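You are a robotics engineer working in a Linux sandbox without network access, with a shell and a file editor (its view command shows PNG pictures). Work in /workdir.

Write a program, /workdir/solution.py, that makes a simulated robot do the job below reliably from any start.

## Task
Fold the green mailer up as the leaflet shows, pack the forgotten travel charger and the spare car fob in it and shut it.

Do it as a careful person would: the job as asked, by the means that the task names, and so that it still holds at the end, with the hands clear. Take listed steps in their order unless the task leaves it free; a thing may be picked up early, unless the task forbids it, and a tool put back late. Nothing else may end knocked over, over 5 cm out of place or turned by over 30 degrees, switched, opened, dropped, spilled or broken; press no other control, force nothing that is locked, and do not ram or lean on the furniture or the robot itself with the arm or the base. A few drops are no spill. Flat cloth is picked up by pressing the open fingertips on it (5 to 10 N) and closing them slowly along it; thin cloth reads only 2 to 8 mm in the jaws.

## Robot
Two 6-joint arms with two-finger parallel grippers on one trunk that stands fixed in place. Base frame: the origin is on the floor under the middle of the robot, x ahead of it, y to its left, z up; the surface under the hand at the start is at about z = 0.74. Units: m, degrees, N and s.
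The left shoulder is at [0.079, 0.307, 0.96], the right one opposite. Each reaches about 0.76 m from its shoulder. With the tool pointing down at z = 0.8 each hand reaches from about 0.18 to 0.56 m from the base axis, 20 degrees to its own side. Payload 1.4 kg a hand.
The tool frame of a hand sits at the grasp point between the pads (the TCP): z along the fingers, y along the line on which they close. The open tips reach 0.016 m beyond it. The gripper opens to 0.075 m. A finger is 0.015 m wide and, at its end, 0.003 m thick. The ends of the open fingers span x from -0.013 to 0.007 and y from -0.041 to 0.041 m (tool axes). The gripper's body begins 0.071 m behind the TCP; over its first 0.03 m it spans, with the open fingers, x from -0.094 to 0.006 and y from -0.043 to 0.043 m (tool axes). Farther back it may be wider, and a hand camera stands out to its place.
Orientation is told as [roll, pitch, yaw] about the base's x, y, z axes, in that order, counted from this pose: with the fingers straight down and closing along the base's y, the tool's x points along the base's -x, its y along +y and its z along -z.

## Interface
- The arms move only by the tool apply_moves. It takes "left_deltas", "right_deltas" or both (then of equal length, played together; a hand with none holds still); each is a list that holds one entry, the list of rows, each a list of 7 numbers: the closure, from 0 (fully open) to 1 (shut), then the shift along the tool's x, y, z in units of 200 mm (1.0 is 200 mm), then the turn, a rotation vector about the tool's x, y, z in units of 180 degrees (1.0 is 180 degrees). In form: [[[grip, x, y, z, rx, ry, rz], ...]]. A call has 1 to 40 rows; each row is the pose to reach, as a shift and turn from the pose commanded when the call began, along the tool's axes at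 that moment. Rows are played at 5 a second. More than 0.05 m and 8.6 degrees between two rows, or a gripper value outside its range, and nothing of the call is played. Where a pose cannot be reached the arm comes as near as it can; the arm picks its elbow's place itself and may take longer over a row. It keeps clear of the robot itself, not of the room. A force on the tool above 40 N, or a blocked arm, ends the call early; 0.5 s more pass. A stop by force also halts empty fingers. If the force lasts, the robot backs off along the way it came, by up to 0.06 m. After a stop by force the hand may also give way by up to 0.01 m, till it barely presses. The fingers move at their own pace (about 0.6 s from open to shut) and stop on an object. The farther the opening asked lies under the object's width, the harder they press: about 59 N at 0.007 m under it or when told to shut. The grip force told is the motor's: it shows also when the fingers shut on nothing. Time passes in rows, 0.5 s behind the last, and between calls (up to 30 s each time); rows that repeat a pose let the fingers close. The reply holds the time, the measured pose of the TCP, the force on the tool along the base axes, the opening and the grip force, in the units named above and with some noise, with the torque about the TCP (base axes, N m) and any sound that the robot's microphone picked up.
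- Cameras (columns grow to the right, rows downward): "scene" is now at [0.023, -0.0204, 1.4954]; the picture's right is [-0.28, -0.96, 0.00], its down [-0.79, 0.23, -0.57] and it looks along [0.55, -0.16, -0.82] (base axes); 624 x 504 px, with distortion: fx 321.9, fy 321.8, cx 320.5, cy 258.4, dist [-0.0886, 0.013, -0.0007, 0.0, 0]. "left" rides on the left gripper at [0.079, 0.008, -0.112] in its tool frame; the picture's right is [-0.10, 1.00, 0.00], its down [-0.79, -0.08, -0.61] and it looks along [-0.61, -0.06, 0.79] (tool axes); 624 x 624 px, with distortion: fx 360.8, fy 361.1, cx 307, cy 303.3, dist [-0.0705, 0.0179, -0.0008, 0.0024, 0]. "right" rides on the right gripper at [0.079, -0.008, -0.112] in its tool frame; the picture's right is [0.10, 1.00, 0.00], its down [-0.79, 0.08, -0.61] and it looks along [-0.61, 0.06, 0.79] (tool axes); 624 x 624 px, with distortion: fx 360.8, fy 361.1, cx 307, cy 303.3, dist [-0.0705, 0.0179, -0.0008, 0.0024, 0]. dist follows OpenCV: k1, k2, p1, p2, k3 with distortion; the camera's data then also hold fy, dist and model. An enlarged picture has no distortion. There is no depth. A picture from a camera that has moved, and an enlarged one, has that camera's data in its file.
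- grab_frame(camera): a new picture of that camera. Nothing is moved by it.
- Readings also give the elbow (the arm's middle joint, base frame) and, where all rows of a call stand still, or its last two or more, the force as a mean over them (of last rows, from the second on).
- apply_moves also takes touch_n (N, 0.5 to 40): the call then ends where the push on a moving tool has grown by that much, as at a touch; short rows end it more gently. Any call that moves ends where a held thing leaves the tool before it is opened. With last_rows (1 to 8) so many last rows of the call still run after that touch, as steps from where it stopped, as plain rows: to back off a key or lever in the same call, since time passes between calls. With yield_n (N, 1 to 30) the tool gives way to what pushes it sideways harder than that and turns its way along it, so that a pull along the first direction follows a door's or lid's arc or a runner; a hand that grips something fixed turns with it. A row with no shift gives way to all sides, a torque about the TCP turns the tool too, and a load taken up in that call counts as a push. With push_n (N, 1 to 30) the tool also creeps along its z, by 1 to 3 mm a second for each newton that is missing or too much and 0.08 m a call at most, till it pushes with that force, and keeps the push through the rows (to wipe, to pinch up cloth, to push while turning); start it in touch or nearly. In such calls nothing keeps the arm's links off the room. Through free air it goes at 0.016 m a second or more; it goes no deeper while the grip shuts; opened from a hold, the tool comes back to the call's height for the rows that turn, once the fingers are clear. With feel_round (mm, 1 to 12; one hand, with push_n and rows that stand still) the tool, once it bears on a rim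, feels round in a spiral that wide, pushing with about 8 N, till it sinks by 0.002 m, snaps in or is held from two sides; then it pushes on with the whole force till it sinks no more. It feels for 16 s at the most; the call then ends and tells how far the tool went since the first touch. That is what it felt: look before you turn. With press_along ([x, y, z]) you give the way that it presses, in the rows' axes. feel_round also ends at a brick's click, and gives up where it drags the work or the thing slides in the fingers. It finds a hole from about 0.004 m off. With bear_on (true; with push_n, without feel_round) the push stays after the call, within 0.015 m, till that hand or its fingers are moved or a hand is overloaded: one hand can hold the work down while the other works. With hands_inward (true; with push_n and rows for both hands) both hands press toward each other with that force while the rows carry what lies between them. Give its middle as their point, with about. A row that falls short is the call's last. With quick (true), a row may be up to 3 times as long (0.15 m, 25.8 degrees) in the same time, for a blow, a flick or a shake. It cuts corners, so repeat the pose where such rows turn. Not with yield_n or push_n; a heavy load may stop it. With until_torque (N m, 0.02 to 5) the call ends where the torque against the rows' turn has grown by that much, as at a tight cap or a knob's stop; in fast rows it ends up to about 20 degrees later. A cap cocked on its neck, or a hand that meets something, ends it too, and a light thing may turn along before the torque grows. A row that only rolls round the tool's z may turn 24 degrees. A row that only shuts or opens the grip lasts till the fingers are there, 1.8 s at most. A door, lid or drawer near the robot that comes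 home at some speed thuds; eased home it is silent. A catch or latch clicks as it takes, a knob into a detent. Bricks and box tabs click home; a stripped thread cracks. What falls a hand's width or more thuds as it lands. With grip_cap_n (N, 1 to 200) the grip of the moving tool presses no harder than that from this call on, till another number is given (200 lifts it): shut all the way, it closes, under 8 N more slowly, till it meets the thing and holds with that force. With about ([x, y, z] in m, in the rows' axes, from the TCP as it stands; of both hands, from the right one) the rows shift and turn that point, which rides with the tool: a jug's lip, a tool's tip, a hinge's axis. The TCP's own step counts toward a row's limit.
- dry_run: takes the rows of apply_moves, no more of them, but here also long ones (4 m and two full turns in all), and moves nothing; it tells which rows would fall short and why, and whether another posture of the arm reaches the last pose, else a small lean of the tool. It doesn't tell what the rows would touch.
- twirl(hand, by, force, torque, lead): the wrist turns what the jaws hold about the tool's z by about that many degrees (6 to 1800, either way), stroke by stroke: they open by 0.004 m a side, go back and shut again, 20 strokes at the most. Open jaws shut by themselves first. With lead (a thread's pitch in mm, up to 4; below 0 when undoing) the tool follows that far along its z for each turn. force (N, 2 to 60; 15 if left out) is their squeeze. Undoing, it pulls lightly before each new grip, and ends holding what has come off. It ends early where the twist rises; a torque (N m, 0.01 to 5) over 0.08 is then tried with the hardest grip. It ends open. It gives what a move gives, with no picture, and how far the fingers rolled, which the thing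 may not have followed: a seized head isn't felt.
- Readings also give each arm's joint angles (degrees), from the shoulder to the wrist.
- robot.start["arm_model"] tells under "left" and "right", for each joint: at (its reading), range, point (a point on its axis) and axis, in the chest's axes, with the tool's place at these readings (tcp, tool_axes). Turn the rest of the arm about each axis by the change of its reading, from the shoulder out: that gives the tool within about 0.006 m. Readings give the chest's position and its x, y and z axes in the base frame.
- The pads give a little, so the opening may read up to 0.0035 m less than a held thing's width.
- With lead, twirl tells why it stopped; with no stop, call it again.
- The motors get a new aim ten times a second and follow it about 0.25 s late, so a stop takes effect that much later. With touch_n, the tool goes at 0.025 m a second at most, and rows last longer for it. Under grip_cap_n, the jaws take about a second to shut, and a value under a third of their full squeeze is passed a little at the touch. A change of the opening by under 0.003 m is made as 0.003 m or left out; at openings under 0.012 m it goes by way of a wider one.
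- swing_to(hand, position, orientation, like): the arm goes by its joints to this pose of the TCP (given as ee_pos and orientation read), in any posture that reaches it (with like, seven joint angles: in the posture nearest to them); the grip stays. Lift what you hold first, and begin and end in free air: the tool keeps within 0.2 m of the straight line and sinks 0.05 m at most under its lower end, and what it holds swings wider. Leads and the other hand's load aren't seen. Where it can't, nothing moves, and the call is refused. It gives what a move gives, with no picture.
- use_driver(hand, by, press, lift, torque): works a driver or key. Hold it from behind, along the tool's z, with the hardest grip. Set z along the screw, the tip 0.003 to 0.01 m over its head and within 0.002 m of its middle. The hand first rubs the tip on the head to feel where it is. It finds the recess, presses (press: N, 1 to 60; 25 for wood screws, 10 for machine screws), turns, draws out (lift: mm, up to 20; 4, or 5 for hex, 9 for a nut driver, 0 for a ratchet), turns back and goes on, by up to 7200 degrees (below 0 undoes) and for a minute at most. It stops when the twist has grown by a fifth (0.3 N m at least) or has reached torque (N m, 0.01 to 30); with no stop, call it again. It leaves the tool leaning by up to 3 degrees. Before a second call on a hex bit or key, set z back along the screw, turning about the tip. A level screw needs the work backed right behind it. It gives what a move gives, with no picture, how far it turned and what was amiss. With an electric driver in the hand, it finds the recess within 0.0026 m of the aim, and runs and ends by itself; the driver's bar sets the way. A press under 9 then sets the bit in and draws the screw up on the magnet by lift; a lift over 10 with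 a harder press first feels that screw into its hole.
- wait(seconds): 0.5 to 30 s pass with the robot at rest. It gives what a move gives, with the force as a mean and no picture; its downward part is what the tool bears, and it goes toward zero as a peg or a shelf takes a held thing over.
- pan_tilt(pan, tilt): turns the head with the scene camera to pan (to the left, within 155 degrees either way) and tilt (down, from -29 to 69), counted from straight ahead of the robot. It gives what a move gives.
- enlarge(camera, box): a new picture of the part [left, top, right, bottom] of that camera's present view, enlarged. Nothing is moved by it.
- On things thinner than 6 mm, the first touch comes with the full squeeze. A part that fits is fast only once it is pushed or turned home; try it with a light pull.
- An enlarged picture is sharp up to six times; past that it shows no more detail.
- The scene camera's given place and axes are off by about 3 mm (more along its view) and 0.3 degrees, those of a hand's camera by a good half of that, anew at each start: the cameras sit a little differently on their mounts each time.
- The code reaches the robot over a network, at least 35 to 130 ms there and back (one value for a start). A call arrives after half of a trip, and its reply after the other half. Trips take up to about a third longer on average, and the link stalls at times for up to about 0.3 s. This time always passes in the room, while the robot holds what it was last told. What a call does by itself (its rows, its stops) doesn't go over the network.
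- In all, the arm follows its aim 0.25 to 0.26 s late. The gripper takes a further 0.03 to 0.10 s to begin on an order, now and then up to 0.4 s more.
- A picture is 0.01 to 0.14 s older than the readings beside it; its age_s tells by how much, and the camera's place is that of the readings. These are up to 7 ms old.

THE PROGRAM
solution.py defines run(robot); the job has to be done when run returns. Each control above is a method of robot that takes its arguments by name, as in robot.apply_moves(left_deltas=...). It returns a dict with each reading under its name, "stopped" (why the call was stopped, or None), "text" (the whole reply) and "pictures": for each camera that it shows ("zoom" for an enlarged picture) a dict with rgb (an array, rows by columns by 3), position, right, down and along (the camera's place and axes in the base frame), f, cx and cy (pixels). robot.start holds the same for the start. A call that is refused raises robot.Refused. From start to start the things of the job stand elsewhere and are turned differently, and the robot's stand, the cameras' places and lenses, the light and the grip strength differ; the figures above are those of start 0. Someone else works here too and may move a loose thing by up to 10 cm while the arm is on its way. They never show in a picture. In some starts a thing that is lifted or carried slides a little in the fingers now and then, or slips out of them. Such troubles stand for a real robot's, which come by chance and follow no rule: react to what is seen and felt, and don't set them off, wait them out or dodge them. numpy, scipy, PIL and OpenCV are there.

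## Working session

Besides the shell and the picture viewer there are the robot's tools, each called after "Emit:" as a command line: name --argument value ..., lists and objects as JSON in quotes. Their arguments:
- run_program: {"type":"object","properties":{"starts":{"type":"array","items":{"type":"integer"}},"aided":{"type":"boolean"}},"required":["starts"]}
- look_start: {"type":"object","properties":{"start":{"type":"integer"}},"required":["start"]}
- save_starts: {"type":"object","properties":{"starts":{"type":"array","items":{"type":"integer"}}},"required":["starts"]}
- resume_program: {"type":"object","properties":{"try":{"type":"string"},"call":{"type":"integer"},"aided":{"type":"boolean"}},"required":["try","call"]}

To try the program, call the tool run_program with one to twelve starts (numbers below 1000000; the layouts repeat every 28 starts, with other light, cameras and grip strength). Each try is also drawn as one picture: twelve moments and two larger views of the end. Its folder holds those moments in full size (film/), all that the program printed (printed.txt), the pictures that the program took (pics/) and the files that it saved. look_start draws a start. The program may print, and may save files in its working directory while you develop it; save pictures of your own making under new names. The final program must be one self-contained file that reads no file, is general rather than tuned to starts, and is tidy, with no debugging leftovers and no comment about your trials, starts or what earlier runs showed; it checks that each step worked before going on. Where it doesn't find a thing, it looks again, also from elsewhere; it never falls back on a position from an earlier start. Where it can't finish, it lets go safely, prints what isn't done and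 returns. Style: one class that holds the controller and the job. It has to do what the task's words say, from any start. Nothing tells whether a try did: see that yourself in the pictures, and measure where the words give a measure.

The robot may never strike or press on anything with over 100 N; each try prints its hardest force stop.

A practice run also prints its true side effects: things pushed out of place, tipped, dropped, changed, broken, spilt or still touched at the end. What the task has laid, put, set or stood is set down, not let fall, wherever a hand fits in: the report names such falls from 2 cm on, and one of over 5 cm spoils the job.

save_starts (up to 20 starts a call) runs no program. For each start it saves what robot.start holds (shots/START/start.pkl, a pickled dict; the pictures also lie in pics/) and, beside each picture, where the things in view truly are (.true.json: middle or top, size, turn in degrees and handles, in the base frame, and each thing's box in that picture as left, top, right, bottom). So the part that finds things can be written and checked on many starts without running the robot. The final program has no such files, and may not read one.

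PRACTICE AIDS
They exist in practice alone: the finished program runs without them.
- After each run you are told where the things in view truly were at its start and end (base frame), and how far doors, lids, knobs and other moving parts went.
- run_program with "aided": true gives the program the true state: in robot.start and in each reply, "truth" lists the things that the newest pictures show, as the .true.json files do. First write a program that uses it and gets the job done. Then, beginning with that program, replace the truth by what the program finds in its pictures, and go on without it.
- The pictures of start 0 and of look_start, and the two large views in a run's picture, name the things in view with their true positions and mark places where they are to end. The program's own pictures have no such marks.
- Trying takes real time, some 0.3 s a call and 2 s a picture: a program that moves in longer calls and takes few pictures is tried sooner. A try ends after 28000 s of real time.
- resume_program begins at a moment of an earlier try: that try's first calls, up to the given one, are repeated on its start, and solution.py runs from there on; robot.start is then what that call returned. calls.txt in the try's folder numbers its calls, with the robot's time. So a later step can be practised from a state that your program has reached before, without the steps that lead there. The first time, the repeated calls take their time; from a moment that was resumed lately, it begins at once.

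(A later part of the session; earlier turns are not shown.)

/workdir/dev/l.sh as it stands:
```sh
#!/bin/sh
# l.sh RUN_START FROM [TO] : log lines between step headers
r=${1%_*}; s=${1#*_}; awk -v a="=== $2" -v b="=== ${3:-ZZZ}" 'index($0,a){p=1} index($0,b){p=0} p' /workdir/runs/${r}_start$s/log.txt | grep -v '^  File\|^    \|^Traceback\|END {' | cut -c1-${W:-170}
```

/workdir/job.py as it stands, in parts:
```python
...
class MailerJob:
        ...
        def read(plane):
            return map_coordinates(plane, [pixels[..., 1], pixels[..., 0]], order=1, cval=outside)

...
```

```bash
cd /workdir; cat > dev/tk.py <<'X'
import sys,re
for r in sys.argv[1:]:
    a,b=r.split('_'); L=open(f'/workdir/runs/{a}_start{b}/log.txt').read().split('=== shut the lid')[1].split('\n')
    st={'L':0,'T':0,'x':0,'yaw':0,'B':90}; out=[]; n=0
    for l in L:
        if '|' in l:
            for k,v in re.findall(r' (L|T|x|yaw|B)(-?\d+)',l.split('|')[1]): st[k]=int(v)
        if 'SIDE' in l:
            n+=1; out.append('\n  '+' '.join(re.findall(r'(?:x|yaw|L|T)-?\d+\S*',l))+':')
        m=re.search(r'l\[0,(-?\d+),(\d+)\] e(\S+) F\S+.* r\[0,64,48\] e(\S+)',l)
        if m: out.append(f"L{st['L']}T{st['T']}x{st['x']}")
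    print(r,' '.join(out[:int(__import__('os').environ.get('N',28))]))
X
python3 dev/tk.py 056_155 056_158 056_159 056_161 056_162 056_163 056_165 056_166 056_167
```

```text
056_155 
  x429(+2.4) yaw-92(-0.3) L46(-1) T51(+1): L44T112x430 
  x433(+2.6) yaw-94(-0.5) L46(-0) T67(+2): L47T65x428 L54T65x428 L61T68x428 L61T76x428 L64T90x428 L68T93x431 L75T88x431 L79T84x438 
  x441(+2.1) yaw-97(+0.2) L47(-0) T68(+3): L47T65x438 L54T65x438 L61T70x438 L61T80x438 L61T96x438 L64T96x441 L73T91x441 L77T86x444 
  x448(+2.8) yaw-98(-0.3) L47(-0) T68(+2): L47T65x444 L53T65x444 L61T69x444 L61T77x444 L63T93x444 L66T96x446 L74T90x446
056_158 
  x415(+6.4) yaw-90(+0.0) L43(-1) T47(+1): L46T113x415 
  x421(+6.3) yaw-92(-0.3) L44(-0) T67(+1): L44T66x415 L54T68x415 L58T74x415 L58T86x415 L58T102x415 L67T112x415 L73T112x415 L78T112x417 
  x424(+6.6) yaw-94(+0.2) L78(-0) T94(-6):
056_159 
  x395(+5.6) yaw-94(+0.1) L48(+1) T45(-0): L45T112x397 
  x403(+5.8) yaw-96(+0.7) L48(+1) T64(-1): L49T65x397 L59T65x397 L63T70x397 L63T82x397 L65T95x401 L67T95x405 L74T90x405 L77T87x408 
  x415(+5.7) yaw-99(+0.4) L49(+1) T65(+0): L47T65x408 L59T65x408 L64T72x408 L64T81x408 L64T96x410 L66T96x416 L73T91x416 L77T86x419 
  x426(+5.6) yaw-100(+0.6) L49(+1) T65(-0): L50T65x419 L60T65x419 L64T68x419 L64T80x419 L67T91x423 L67T94x427 L74T89x427
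056_161 
  x434(+1.7) yaw-90(-0.3) L46(-0) T50(+1): L46T115x436 
  x438(+2.7) yaw-92(-0.1) L46(-1) T68(+1): L46T67x434 L54T67x434 L58T74x434 L58T85x434 L58T100x434 L66T112x434 L73T112x436 L79T112x436 
  x440(+2.0) yaw-94(-0.1) L77(-0) T94(-6):
056_162 
  x419(+3.3) yaw-91(-0.2) L42(+0) T50(-0): L44T115x420 
  x424(+2.8) yaw-92(+0.0) L42(+0) T67(+0): L41T67x420 L50T67x420 L57T71x420 L58T80x420 L60T93x423 L69T93x426 L75T89x426 L79T84x429 
  x433(+3.3) yaw-93(-0.2) L46(+1) T67(+0): L46T67x429 L55T67x429 L60T74x429 L60T87x429 L62T98x434 L67T95x438 L73T91x438 L77T87x440 
  x444(+3.0) yaw-96(-0.0) L46(+0) T67(+0): L46T67x440 L55T67x440 L62T73x440 L62T82x440 L62T98x443 L67T95x448 L74T89x448
056_163 
  x410(-0.9) yaw-89(+0.4) L45(-0) T48(+0): L45T115x416 
  x415(-1.3) yaw-91(+0.0) L45(+0) T68(+1): L47T67x416 L53T70x416 L56T81x416 L56T94x416 L56T109x416 L62T116x418 L69T116x418 L75T116x418 
  x416(-1.6) yaw-93(+0.2) L76(+1) T95(-6):
056_165 
  x412(+2.2) yaw-91(-0.1) L43(-0) T49(+0): L43T113x415 
  x417(+2.4) yaw-93(-0.7) L43(+1) T67(+1): L43T66x415 L53T66x415 L58T73x415 L58T84x415 L58T99x415 L66T95x419 L73T91x421 L76T88x423 
  x427(+2.6) yaw-94(-0.4) L46(+1) T67(+1): L47T66x423 L55T66x423 L58T77x423 L58T88x423 L58T102x423 L65T114x426 L71T114x426 L74T114x426 
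  x429(+2.4) yaw-96(-0.2) L74(+1) T97(-5):
056_166 
056_167 
  x406(-4.3) yaw-91(-0.1) L44(-0) T49(+1): L44T114x414 
  x409(-4.8) yaw-93(+0.6) L44(-0) T67(+1): L44T66x414 L52T66x412 L61T68x412 L61T68x412 L65T80x412 L71T87x418 L77T84x418 L81T80x421 
  x417(-4.0) yaw-96(+0.4) L47(-0) T68(+1): L47T66x421 L56T68x421 L62T68x421 L62T79x421 L65T93x421 L67T95x425 L74T89x425 L79T84x427 
  x424(-4.3) yaw-98(-0.0) L47(-0) T68(+1): L48T66x427 L56T66x427 L60T73x427 L60T87x427 L60T100x429 L64T98x433 L72T92x433
```

```bash
cd /workdir; W=200 dev/l.sh 056_166 "shut the lid" | head -24; echo; W=200 dev/l.sh 056_166 "bend the left wing" "shut the lid" | grep -E "LOOK|===|!!"; echo; W=200 dev/l.sh 056_156 "roll in the left" | head -60
```

```text
[472 t528] === shut the lid (wall 1499)
[474 t531]  l[0,55,212] e[-1,2,2] F[2,-1,1] | 
[476 t535]  l[0,-75,70] e[-1,4,2] F[0,0,2] |  x418 y3 T58 L74 charger[416, 36, 2, 13] fob[420, -30, 4, 11]
[479 t542]  l[140,-44,200] e[1,2,2] F[1,-1,1] |  T47 L44
[481 t543]  l[270,375,175] e[0,0,3] F[-2,-1,-1] | 
[482 t543] LOOK(2.3s) x421(+2.5) y6(+3.1) yaw-88(+0.4) F88(-1) B111(+21) L12(-32) T62(+15)
[484 t548]  l[0,18,205] e[-1,1,7] F[0,0,2] |  B91
[486 t552]  l[0,-70,64] e[-3,12,12] F[0,1,2] |  x427 y0 yaw-86 L86 charger[424, 34, 4, 13] fob[430, -33, 5, 11]
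[489 t559]  l[140,-54,192] e[0,3,2] F[2,0,0] |  L52
[491 t560]  l[270,375,175] e[1,2,1] F[-3,0,-1] | 
[492 t560] LOOK(2.3s) x430(+2.8) y4(+3.9) yaw-86(+0.0) F89(-1) B110(+19) L21(-31) T62(+15)
[494 t565]  l[0,-4,196] e[-2,2,4] F[2,0,1] | 
[496 t568]  l[0,-70,64] e[0,12,11] F[-2,1,3] |  x434 y-3 L86 charger[430, 31, 5, 13] fob[437, -36, 6, 11]
[499 t576]  l[140,-54,192] e[0,2,1] F[1,0,0] |  L54
[501 t577]  l[270,375,175] e[2,-3,0] F[-3,-1,0] | 
[502 t577] LOOK(2.3s) x437(+2.1) y1(+3.7) yaw-86(+0.4) F90(-1) B110(+19) L24(-30) T66(+19)
[504 t582]  l[0,-12,192] e[1,-1,4] F[1,-2,1] | 
[506 t585]  l[0,-69,63] e[-2,14,13] F[-2,1,3] |  x444 y-5 yaw-83 L86 charger[438, 28, 7, 13] fob[448, -38, 8, 11]
[509 t592]  l[140,-57,189] e[-1,3,1] F[0,0,-1] |  L54
[511 t594]  l[270,375,175] e[0,-1,1] F[-1,0,-1] | 
[512 t594] LOOK(2.5s) x447(+2.0) y-2(+3.4) yaw-83(-0.2) F90(-1) B111(+20) L24(-30) T66(+18)
[514 t598]  l[0,-11,192] e[-2,-2,3] F[0,-2,1] | 
[516 t602]  l[0,-69,63] e[-4,13,15] F[-1,1,4] |  x454 y-9 L86 charger[447, 25, 8, 13] fob[458, -42, 10, 11]
[519 t609]  l[140,-56,190] e[1,3,-2] F[0,-1,-1] |  L54

[416 t450] === bend the left wing (wall 1250)
[423 t457] LOOK(0.2s) x396(+2.0) y8(+3.3) yaw-87(-0.1) F88(-1) B88(-1)
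[433 t475] LOOK(0.6s) x396(+2.1) y8(+3.0) yaw-87(-0.2) F88(-2) B89(-1) LW94(-1)
[433 t475] === bend the right wing (wall 1335)
[438 t479] LOOK(0.2s) x396(+2.1) y8(+4.0) yaw-87(-0.1) F88(-2) B89(-1) T6(-2) LW94(-1)
[445 t487] LOOK(0.2s) x397(+2.4) y8(+3.8) yaw-87(-0.1) F88(-2) B89(-1) T3(+0) LW94(-1)
[455 t506] LOOK(0.7s) x398(+2.5) y8(+3.9) yaw-87(-0.0) F88(-1) B89(-0) LW94(-1) RW96(-1)
[455 t506] === bend the tuck flap (wall 1444)
[460 t510] LOOK(0.2s) x397(+2.4) y8(+3.9) yaw-87(-0.1) F88(-1) B89(-1) T5(-4) LW94(-1) RW96(-1)
[472 t528] LOOK(0.2s) x401(+2.2) y5(+3.8) yaw-88(-0.1) F88(-1) B90(+1) T45(-2) LW94(-1) RW96(-1)

[307 t371] === roll in the left side (wall 1001)
[309 t374]  l[123,47,223] e[0,1,-3] F[0,0,0] |  L1 T9
[311 t376]  l[270,375,175] e[0,6,-1] F[0,0,0] | 
[312 t376] LOOK(0.2s) x389(+1.4) y5(+1.7) yaw-88(-0.3) F87(-1) B89(+0) T9(-0) LFE87(+2) LBE95(+1)
[314 t380]  r[93,8,22] e[0,-1,2] F[-1,-2,1] | 
[316 t382]  r[93,8,22] e[0,-2,0] F[0,0,1] w8.4 | 
[318 t383]  r[93,8,22] e[0,-3,-1] F[-2,-1,7] w8.4 | 
[319 t383] LOOK(0.2s) x389(+1.2) y5(+1.6) yaw-88(-0.2) F87(-1) B89(+0) T10(+1) LFE86(+1) LBE96(+2)
[321 t385]  r[94,5,21] e[1,2,1] F[0,1,2] w8.4 |  tilt4 RI101
[323 t388]  l[255,0,40] e[0,1,1] F[1,0,1] |  B89
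[325 t390]  l[218,0,10] e[3,0,-2] F[0,2,0] |  y2
[327 t391]  r[93,5,21] e[1,0,0] F[-1,0,6] w8.4 |  tilt0 LI3 LR3 LO6
[329 t393]  l[140,14,114] e[1,-2,-3] F[0,2,-1] |  RO90 LI7 LR8 LO60
[331 t395]  l[47,25,93] e[4,3,6] F[-1,4,2] |  LI14 LR44 LO90 LFE90
[333 t397]  l[43,26,55] e[2,2,3] F[-1,0,3] |  LI11 LR96
[335 t398]  l[69,26,23] e[-4,6,11] F[1,-2,2] w29.7 |  LI53 LR98 LBE90
[337 t399]  l[88,26,18] e[-9,9,16] F[-3,4,8] w15.7 |  x390 y-1 LI91 LR78
[337 t399] WITHDRAW
RuntimeError: the side wall does not close
[360 t419] LOOK(0.7s) x391(+1.6) y2(+1.7) yaw-88(-0.4) F87(-1) B89(-0) T10(+1) LFE86(+1) LBE94(+5) LO50(+1) LR50(-2) LI51(+3)
[362 t424]  r[93,8,22] e[-1,1,2] F[-1,0,2] |  LI48 LR52 LO49 LFE85
[364 t425]  r[93,8,22] e[-1,0,2] F[0,0,1] w8.4 |  y2
[366 t427]  r[93,8,22] e[-2,-1,0] F[0,0,7] w8.4 | 
[367 t427] LOOK(0.2s) x390(+1.4) y3(+1.1) yaw-88(-0.2) F87(-1) B89(+0) T10(+1) LFE86(+1) LBE94(+5) LO50(+0) LR51(-0) LI49(+2)
[369 t431]  l[100,22,95] e[3,1,0] F[0,0,1] | 
[371 t433]  l[43,25,67] e[-2,20,25] F[0,2,7] |  y0 LI53 LR65 L-1
[371 t433] WITHDRAW
RuntimeError: the side wall jams
[394 t451] LOOK(0.4s) x391(+1.3) y2(+1.6) yaw-89(+0.5) F87(-1) B88(-0) T10(+1) LFE87(+3) LBE91(+2) LO48(+1) LR53(+1) LI47(-0)
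[396 t456]  r[93,8,22] e[0,1,2] F[0,0,2] |  LI48 LR52 LO48
[398 t458]  r[93,8,22] e[0,0,1] F[1,0,1] w8.4 | 
[400 t459]  r[93,8,22] e[0,0,0] F[0,1,7] w8.4 | 
[401 t459] LOOK(0.1s) x391(+1.2) y1(+1.5) yaw-88(+0.5) F87(-1) B89(+0) T10(+1) LFE87(+3) LBE92(+3) LO48(+0) LR53(+2) LI47(-1)
[403 t463]  l[102,22,95] e[2,-4,-1] F[-2,1,1] | 
[405 t465]  l[42,25,67] e[-3,21,26] F[0,2,6] |  LI52 LR66 LO49
[405 t465] WITHDRAW
RuntimeError: the side wall jams
[428 t484] LOOK(0.7s) x392(+1.4) y1(+1.5) yaw-89(+0.3) F87(-1) B88(-0) T10(+1) LFE87(+3) LBE92(+3) LO49(+1) LR52(+1) LI47(-0)
[430 t489]  r[93,8,22] e[0,-1,2] F[1,0,0] |  LI48 LR52
[432 t490]  r[93,8,22] e[0,-1,2] F[1,0,0] w8.4 |  RI103
[434 t492]  r[93,8,22] e[0,-2,0] F[0,0,8] w8.4 | 
[435 t492] LOOK(0.2s) x392(+1.4) y0(+1.3) yaw-89(+0.3) F87(-1) B89(+0) T10(+1) LFE87(+3) LBE92(+3) LO49(+1) LR53(+1) LI47(-0)
[437 t496]  l[101,22,95] e[1,1,1] F[-2,0,2] | 
[439 t498]  l[42,25,67] e[-3,23,26] F[-1,0,7] |  LI54 LR64
[439 t498] WITHDRAW
RuntimeError: the side wall jams
[462 t516] LOOK(0.7s) x393(+1.5) y0(+1.4) yaw-89(+0.3) F88(-1) B88(-0) T10(+1) LFE87(+2) LBE92(+3) LO50(+1) LR52(+0) LI48(+1)
[462 t516] WITHDRAW
RuntimeError: it did not work in several tries
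```

```bash
cd /workdir; for r in 163 166; do W=170 dev/l.sh 056_$r "roll in the right" | grep -B7 -A12 -m1 WITHDRAW; echo; done; grep -hE " [lr]\[(88,26,18|69,26,23)\]" runs/05[56]_*/log.txt | cut -d' ' -f4- | cut -c1-90 | paste - - | awk '{$1=$1};1' | cut -c1-190
```

```text
[319 t367] LOOK(0.2s) x394(-0.9) y-2(-3.7) yaw-90(+0.3) F86(-2) B91(-0) T10(+1) RFE88(+2) RBE83(-10)
[321 t369]  l[94,12,24] e[0,1,1] F[-1,0,1] w8.6 |  tilt4
[323 t372]  r[255,0,40] e[0,0,1] F[-3,2,2] | 
[325 t374]  r[218,0,10] e[2,-1,-2] F[-1,0,0] | 
[327 t375]  l[92,12,24] e[2,-1,-1] F[2,-2,7] w8.6 |  x393 y4 tilt0 RI3 RR3 RO6
[329 t377]  r[140,14,114] e[0,-2,-3] F[2,0,-1] |  RI7 RR8 RO60
[331 t379]  r[47,25,93] e[61,35,9] F[-6,-18,10] |  x414 y38 yaw-80 RI24 RR21 RO46 LI92 LO90 LR89
[331 t379] WITHDRAW
RuntimeError: the side wall jams
[354 t397] LOOK(0.7s) x399(-0.9) y11(-2.8) yaw-87(+0.4) F87(-1) B91(-0) T9(+0) RFE88(+1) RBE94(+1) RO24(-2) RR10(+3) RI7(-2)
[356 t402]  l[93,8,22] e[-1,1,2] F[0,0,0] |  x400 y14 yaw-87 RI9 RR7 RO26 LR87
[358 t403]  l[93,8,22] e[-1,1,1] F[0,0,1] w8.6 |  LI94
[360 t405]  l[93,396,23] e[2,2,1] F[1,0,0] w8.6 |  x391 y5 yaw-89
[362 t407]  l[93,8,22] e[2,1,1] F[2,0,6] w8.6 | 
[363 t407] LOOK(0.2s) x390(-0.4) y2(-3.2) yaw-89(-0.5) F87(-1) B91(-0) T10(+1) RFE89(+2) RBE82(-11) RO23(-3) RR11(+4) RI7(-2)
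[365 t410]  r[210,0,57] e[0,-1,-2] F[2,-2,-2] | 
[367 t412]  r[140,14,114] e[0,-1,-2] F[2,-1,-1] |  RI12 RR11 RO59
[369 t414]  r[47,25,93] e[10,11,7] F[-2,-5,3] |  RI24 RR32 RFE90 RO90 RW0
[371 t415]  r[43,26,55] e[0,1,2] F[1,-1,2] |  RR85
[373 t417]  r[69,26,23] e[-1,6,7] F[0,0,2] |  RI54 RR98 RBE92

[296 t340] LOOK(0.2s) x391(+2.7) y-0(+2.7) yaw-90(+0.1) F86(-2) B90(-1) T9(+0) RFE88(+2) RBE100(+2)
[298 t342]  l[93,10,24] e[0,2,0] F[1,-1,0] w8.6 |  x387 tilt4
[300 t344]  r[255,0,40] e[-1,0,2] F[1,0,1] | 
[302 t346]  r[218,0,10] e[3,0,-1] F[0,-1,0] | 
[304 t347]  l[91,10,24] e[1,-1,-1] F[2,-1,5] w8.6 |  y-2 tilt0 RO6 RR3 RI3
[306 t350]  r[140,14,114] e[0,-2,-2] F[1,0,-2] |  RO60 RR8 RI7
[308 t352]  r[47,25,93] e[61,35,9] F[-4,-20,13] w73.4 |  x407 y33 yaw-81 LO90 RO45 LR81 RR23 LI99 RI24
[308 t352] WITHDRAW
RuntimeError: the side wall jams
[331 t369] LOOK(0.6s) x394(+2.5) y11(+3.7) yaw-87(-0.0) F86(-2) B90(-1) T9(+0) RFE87(+1) RBE98(+1) RO24(-2) RR11(+3) RI7(-2)
[333 t373]  l[93,8,22] e[-1,0,1] F[1,0,1] |  x392 y7 yaw-87 RO26 LR79 RR8 LI100 RI9 RW0
[335 t375]  l[93,8,22] e[-1,0,1] F[0,0,0] w8.6 | 
[337 t377]  l[93,396,23] e[1,0,1] F[-1,1,0] w8.6 |  x386 y0 yaw-90
[339 t378]  l[93,8,22] e[1,-2,1] F[-1,0,9] w8.6 | 
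[340 t378] LOOK(0.2s) x388(+2.7) y2(+3.4) yaw-90(+0.5) F86(-2) B90(-1) T9(+0) RFE88(+2) RBE99(+1) RO23(-3) RR12(+4) RI7(-2)
[342 t381]  r[209,0,58] e[0,-1,-1] F[1,-1,-1] | 
[344 t383]  r[140,14,114] e[-2,0,-1] F[3,-1,-1] |  RO59 RR13 RI12
[346 t385]  r[47,25,93] e[10,12,8] F[-1,-5,4] |  RFE90 RO90 RR34 RI24
[348 t387]  r[43,26,55] e[1,1,3] F[-1,0,2] |  x388 yaw-88 RO88 RR90
[350 t388]  r[69,26,23] e[-3,6,6] F[1,1,1] |  RO90 RR99 RI56 RBE93

l[69,26,23] e[-2,5,6] F[-1,0,3] | LI70 LFE89 LR84 LO89 LBE89 l[88,26,18] e[-1,7,11] F[-2,1,5] w8.5 | x387 LI107 LR73 L4
r[69,26,23] e[-1,4,8] F[-1,1,2] | RI57 r[88,26,18] e[-7,8,14] F[2,2,3] w8.5 | x394 y-3 RI108 RR72 RBE90
l[69,26,23] e[0,7,7] F[1,0,2] | LBE89 LO89 LFE89 LR87 LI69 l[88,26,18] e[-2,10,12] F[-1,0,5] w8.5 | x385 y-7 L5 LR72 LI108
r[69,26,23] e[-4,4,8] F[0,0,1] | RI55 r[88,26,18] e[-7,9,13] F[0,1,3] w8.6 | x388 y4 yaw-88 RBE90 RR69 RI111
l[69,26,23] e[-4,6,8] F[0,-1,2] | LFE89 LO89 LI88 LBE90 l[88,26,18] e[-3,6,11] F[-2,2,5] w8.4 | LR68 LI112
l[88,26,18] e[-5,9,8] F[1,-1,1] w8.4 | LO90 LR64 LI116 l[88,26,18] e[-6,11,8] F[3,-3,0] w8.4 | LR66 LI114
l[88,26,18] e[-6,8,6] F[2,-2,2] w8.4 | x397 r[69,26,23] e[-5,7,9] F[-1,-1,3] | RBE90 RI56
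r[88,26,18] e[-8,10,14] F[0,1,2] w8.6 | x393 y7 RR74 RI106 B88 r[69,26,23] e[-2,7,8] F[0,1,2] | y6 RFE89 RO89 RBE89 RI70 RR83
r[88,26,18] e[-3,9,13] F[-1,-1,3] w8.3 | x394 RI112 RR68 l[69,26,23] e[-4,7,9] F[-1,-1,1] | y-4 LI54 LBE90
l[88,26,18] e[-6,8,15] F[-1,0,4] w8.6 | x394 LR70 LI110 r[69,26,23] e[-1,7,8] F[0,0,2] | RI66 RR89 RFE90
r[88,26,18] e[-4,10,14] F[-1,0,4] w8.4 | x403 y19 RI112 RBE90 RR68 l[69,26,23] e[-3,5,7] F[2,-1,2] | LI55 LBE90
l[88,26,18] e[-4,8,13] F[-2,0,5] w8.4 | x395 y1 LI108 LR72 LO90 l[69,26,23] e[-2,4,7] F[0,-1,2] | LFE89 LO89 LR77 LI78 LBE90
l[88,26,18] e[-2,5,11] F[-2,1,6] w8.4 | LR67 LI113 l[88,26,18] e[-2,4,5] F[0,0,3] w8.7 | LR80
r[69,26,23] e[-3,6,8] F[-1,0,3] | RI56 RBE90 r[88,26,18] e[-6,10,13] F[-1,1,4] w8.4 | x392 y3 RO90 RR70 RI110
r[69,26,23] e[-2,5,6] F[-1,1,2] | RBE90 RO89 RR72 RI82 RFE89 r[88,26,18] e[-1,7,11] F[-2,-2,7] w8.4 | RO90 RR67 RI113
r[88,26,18] e[-2,8,7] F[0,1,0] w8.4 | RR68 RI112 r[88,26,18] e[0,7,4] F[0,1,1] w8.4 |
l[69,26,23] e[-4,8,9] F[1,-2,0] | LBE90 LI54 l[88,26,18] e[-8,10,14] F[0,0,7] w8.7 | x395 y-1 LR72 LI108
r[69,26,23] e[-1,6,6] F[0,0,4] | RFE89 RO89 RR76 RBE90 RI79 r[88,26,18] e[-2,7,11] F[-4,-3,7] w8.7 | y2 RO90 RR75 RI106
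l[69,26,23] e[-3,6,8] F[-1,0,4] | LI55 LBE92 l[88,26,18] e[-5,9,13] F[0,0,3] w8.7 | x393 y-5 LR76 LI104 LBE90
l[69,26,23] e[-1,6,7] F[0,-2,0] | LFE89 LBE89 LO89 LR84 LI71 l[88,26,18] e[-3,8,11] F[1,0,3] w8.6 | x385 L3 LR73 LI107
r[69,26,23] e[-3,4,7] F[-2,-1,4] | RI57 RBE92 r[88,26,18] e[-6,9,11] F[-4,0,4] w8.6 | x388 y1 RI106 RR74 RBE90
l[69,26,23] e[-2,6,8] F[-1,0,3] | y-10 LFE89 LI74 LR79 LO89 LBE90 l[88,26,18] e[-1,8,12] F[-2,1,4] w8.5 | x385 LI112 LR68 LO90
l[88,26,18] e[-2,7,4] F[2,0,2] w8.5 | LR76 r[69,26,23] e[-3,6,8] F[-1,2,3] | RI57
r[88,26,18] e[-8,9,14] F[2,2,3] w8.5 | x392 y-3 RI110 RR70 RBE90 r[69,26,23] e[-3,6,6] F[-1,-1,2] | RBE90 RR88 RI68 RO89 RFE89
r[88,26,18] e[-3,8,12] F[-2,0,5] w8.4 | L4 RR69 RI111 l[69,26,23] e[-1,8,8] F[0,0,3] | LI52 LBE93 LR99
l[88,26,18] e[-2,10,13] F[3,-1,1] w8.6 | x392 y-10 LI108 LBE90 LR73 r[69,26,23] e[-2,7,9] F[0,0,2] w30.0 | RI77 RFE89 RO89 RBE89
r[88,26,18] e[-2,8,11] F[-1,0,3] w8.6 | x387 y4 RI110 RR70 l[69,26,23] e[-4,6,11] F[1,-2,2] w29.7 | LI53 LR98 LBE90
l[88,26,18] e[-9,9,16] F[-3,4,8] w15.7 | x390 y-1 LI91 LR78 r[69,26,23] e[0,6,7] F[0,0,2] | RFE91 RO89 RBE90 RI66 RR88
r[88,26,18] e[0,6,11] F[0,0,2] w8.7 | RI110 RR70 l[69,26,23] e[-2,4,6] F[0,0,3] w30.0 | LI59
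l[88,26,18] e[-6,7,12] F[0,-2,3] w8.6 | x390 y-2 yaw-90 LR69 LI111 LBE90 r[69,26,23] e[-1,7,6] F[0,0,2] | RFE89 RO89 RBE89 RI72
r[88,26,18] e[-1,9,11] F[-2,-1,5] w8.3 | RO90 RR66 RI114 l[69,26,23] e[-5,8,10] F[-1,-1,3] | LR98 LI56 LBE90
l[88,26,18] e[-7,10,15] F[1,-1,3] w8.6 | LO90 LR74 LI106 B88 l[69,26,23] e[1,6,7] F[0,-1,3] | LFE89 LR81 LO89 LI74 LBE90
l[88,26,18] e[1,7,11] F[-2,1,5] w8.6 | x383 B87 L5 LR69 LI111 r[69,26,23] e[-2,4,7] F[-1,-1,2] | RI58 RBE92
r[88,26,18] e[-6,8,13] F[-1,2,2] w8.6 | x386 y-4 yaw-90 RI109 RR71 RBE90 l[69,26,23] e[-1,6,10] F[0,-1,2] w30.2 | LFE90 LO89 LR73 LI80 LBE91
l[88,26,18] e[-1,7,12] F[-4,4,8] w8.4 | LR68 LI112 l[88,26,18] e[-1,7,7] F[1,0,3] w8.4 | LR69 LI111
r[69,26,23] e[-4,7,8] F[-1,0,2] | y3 RI54 RBE92 r[88,26,18] e[-7,11,15] F[0,0,4] w8.4 | x390 y7 RR70 RI110 RBE90
l[69,26,23] e[-1,6,6] F[0,0,2] | LI67 LFE90 LO89 LR88 LBE89 l[88,26,18] e[-2,6,12] F[-2,0,5] w8.6 | y-1 LI104 LR76
r[69,26,23] e[-1,6,7] F[0,0,2] | RI54 RR98 RBE92 r[88,26,18] e[-4,9,13] F[0,0,4] w8.6 | x395 y10 yaw-87 RI111 RR69 RBE90
l[69,26,23] e[-1,5,7] F[-1,0,2] | LI64 LR89 LFE90 LO89 LBE89 l[88,26,18] e[-1,7,12] F[-2,1,7] w8.4 | x390 LI112 LR68
r[69,26,23] e[-4,6,7] F[0,0,3] w29.9 | RI57 RBE90 r[88,26,18] e[-7,9,13] F[-1,0,5] w8.4 | x388 y-1 B87 RI110 RR70
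l[69,26,23] e[-1,6,9] F[-1,0,2] | y-10 LFE89 LO89 LR83 LI73 LBE89 l[88,26,18] e[-3,9,12] F[1,-1,3] w8.3 | x394 LR68 LI112
r[69,26,23] e[-3,6,6] F[1,1,1] | RO90 RR99 RI56 RBE93 r[88,26,18] e[-6,10,13] F[-1,1,3] w8.6 | x392 y5 RR75 RI106 B88 RBE90
r[69,26,23] e[-1,6,6] F[0,0,2] | RBE89 RO89 RFE89 RI69 RR86 r[88,26,18] e[-1,8,11] F[-2,-1,5] w8.3 | x391 B87 L6 RI111 RR69
l[69,26,23] e[-2,7,7] F[-1,1,2] | LR98 LI53 LBE89 l[88,26,18] e[-6,11,14] F[1,-2,2] w8.6 | x395 y0 LO90 LR73 LI107
```

```bash
cd /workdir; for r in 161 162; do W=170 dev/l.sh 056_$r "kink the front" | grep -B9 -m1 WITHDRAW | cut -c1-150; echo; done; W=170 dev/l.sh 056_159 "pack the charger" | grep -B8 -A3 -m1 WITHDRAW; echo;  W=170 dev/l.sh 056_165 "pack the fob" | grep -B6 -A3 -m1 WITHDRAW; echo;  W=170 dev/l.sh 056_167 "pack the fob" | grep -B6 -A3 -m1 WITHDRAW
```

```text
[89 t90] === kink the front wall (wall 253)
[91 t93]  l[124,0,30] e[3,-1,0] F[-2,1,1] | 
[93 t94]  l[124,0,0] e[1,2,0] F[0,0,6] | 
[93 t94]   table dz 0.1
[95 t96]  l[115,0,0] e[1,2,1] F[3,1,1] |  y40
[97 t98]  l[40,0,3] e[5,0,-4] F[0,0,27] | 
[99 t99]   !! stopped in row 1 (left hand): the force on the tool passed its limit at 40 N (the readings are from after the stop); the commanded pose 
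[99 t99]  l[40,0,3] e[1,-2,0] F[0,-1,1] w69.3 | 
[99 t99] WITHDRAW

[110 t108] === kink the front wall (wall 283)
[112 t111]  l[124,0,30] e[3,1,2] F[-2,1,1] | 
[114 t113]  l[124,0,0] e[2,3,1] F[0,-1,6] | 
[114 t113]   table dz -1.5
[116 t114]  l[115,0,0] e[-3,2,1] F[-2,1,1] |  y33
[118 t116]  l[36,0,3] e[2,-1,-6] F[0,-2,26] | 
[120 t122]  l[36,0,3] e[3,-2,-6] F[0,-2,25] w72.2 | 
[122 t124]   !! stopped in row 6 (left hand): the force on the tool passed its limit at 40 N (the readings are from after the stop); the commanded pos
[122 t124]  l[37,0,3] e[-5,-2,0] F[1,0,0] w57.4 | 
[122 t124] WITHDRAW

[317 t367] LOOK(0.2s) x395(+6.5) y-6(-1.2) yaw-92(-0.1) F87(-1) B88(-1) T11(+2)
[318 t367] packed? charger False [ 576.  324. -160.   10.]
[320 t371]  l[490,290,200] e[0,1,2] F[0,1,2] r[490,290,200] e[-1,0,0] F[-2,1,-2] | 
[322 t371] item charger [581.9 327.7  19.8] err [ 5.9  3.7 -0.2] 0.99
[324 t374]  l[323,568,108] e[-2,-3,5] F[0,0,0] | 
[325 t374] item charger [581.7 328.2  19.2] err [ 5.7  4.2 -0.8] 0.96
[327 t376]  l[328,582,7] e[-1,-3,1] F[-4,0,0] |  charger[561, 397, -157, 10]
[329 t381]  l[328,582,7] e[-1,-1,1] F[0,0,0] | 
[329 t381] WITHDRAW
RuntimeError: the jaws did not shut on the charger's sides
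[346 t391] LOOK(0.2s) x394(+6.5) y-6(-1.2) yaw-92(-0.1) F88(-1) B88(-1) T11(+2)
[347 t391] packed? charger False [ 561.  397. -157.   10.]

[369 t419]  l[490,290,200] e[-1,0,1] F[1,0,1] r[490,290,200] e[-1,1,1] F[0,0,0] | 
[371 t419] item fob [ 576.2 -317.3  -15. ] err [-7.8  5.7  0. ] 0.99
[373 t422]  r[313,562,108] e[-1,0,1] F[0,1,0] | 
[374 t422] item fob [ 580.4 -321.8  -15. ] err [-3.6  1.2  0. ] 0.96
[376 t424]  r[322,580,7] e[0,-2,1] F[-2,0,0] |  fob[668, -273, -11, 8]
[378 t428]  r[322,580,7] e[0,1,1] F[1,0,-1] | 
[378 t428] WITHDRAW
RuntimeError: the jaws did not shut on the fob's sides
[395 t439] LOOK(0.2s) x391(+3.0) y3(+2.6) yaw-89(+0.0) F88(-0) B89(-0) T10(+1)
[396 t439] packed? fob False [ 668. -273.  -11.    8.]

[382 t427] packed? fob False [ 570. -353. -112.    8.]
[384 t431]  l[490,290,200] e[0,0,-1] F[2,0,1] r[490,290,200] e[-1,0,0] F[0,0,0] | 
[386 t431] item fob [ 564.8 -354.7   67.5] err [-5.2 -1.7 -0.5] 0.97
[388 t434]  r[369,559,108] e[1,2,1] F[-3,0,0] | 
[389 t434] item fob [ 567.3 -357.9   70.2] err [-2.7 -4.9  2.2] 0.84
[391 t437]  r[358,567,7] e[4,2,13] F[0,-2,5] |  fob[531, -383, -117, 8]
[391 t437] WITHDRAW
RuntimeError: the fingers did not get down beside the fob
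[408 t446] LOOK(0.2s) x392(-4.1) y-3(-3.8) yaw-90(-0.3) F88(-1) B89(-0) T11(+1)
[409 t446] packed? fob False [ 531. -383. -117.    8.]
```

```bash
cd /workdir; python3 - <<'X'
import glob,re
# all pry moves with pressing: print fz readings
for f in sorted(glob.glob('runs/05[56]_*/log.txt')):
    t=open(f).read(); o=[]
    for what in ('kink the front wall','kink the tuck flap'):
        seg=t.split('=== '+what)[1].split('===')[0]
        F=[(m[0],int(m[1])) for m in re.findall(r' ([lr])\[[-\d,]+\] e\S+ F\[-?\d+,-?\d+,(-?\d+)\]',seg)]
        o.append(F[0][0]+' '+' '.join(str(z) for _,z in F if z>12)+' -> '+' '.join(re.findall(r'LOOK.* ((?:F|T)\d+)\(',seg)))
    print(f[5:17],' | '.join(o))
X
```

```text
055_start112 l 27 26 25 -> F9 | r 27 29 28 -> T13
055_start115 l 28 28 26 -> F11 | r 28 29 27 -> T11
055_start117 l 26 26 26 -> F13 | r 26 26 27 -> T8
055_start118 r 29 28 27 -> F13 | l 29 29 27 -> T10
055_start119 r 29 28 28 -> F12 | l 26 27 22 -> T7
055_start120 l 28 28 27 -> F9 | r 27 26 24 26 26 25 28 26 25 -> T3 T6 T19
055_start122 r 30 28 26 -> F8 | l 26 26 26 -> T7
055_start123 r 26 26 26 -> F11 | l 26 27 25 -> T9
055_start124 l 28 28 27 29 28 27 -> F5 F17 | r 26 25 25 27 26 24 28 27 26 -> F13 T5 T15
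055_start126 l 28 28 28 -> F13 | r 27 28 27 -> T9
056_start155 r 28 26 26 29 28 26 -> F1 F19 | l 26 26 26 -> T12
056_start156 r 27 26 26 -> F13 | l 28 28 26 -> T11
056_start158 r 27 26 25 -> F12 | l 27 28 27 -> T12
056_start159 r 26 27 27 -> F13 | l 28 28 29 -> T9
056_start161 l 27 27 28 27 -> F13 | r 27 27 26 29 28 28 -> T6 T17
056_start162 l 26 25 26 25 26 -> F6 F12 | r 27 27 28 -> T10
056_start163 l 29 30 28 -> F11 | r 28 27 27 -> T9
056_start165 l 28 27 26 -> F13 | r 29 27 28 -> T10
056_start166 l 28 28 28 -> F12 | r 27 27 26 -> T9
056_start167 r 27 27 26 -> F12 | l 29 29 25 27 28 27 -> T6 T15
```

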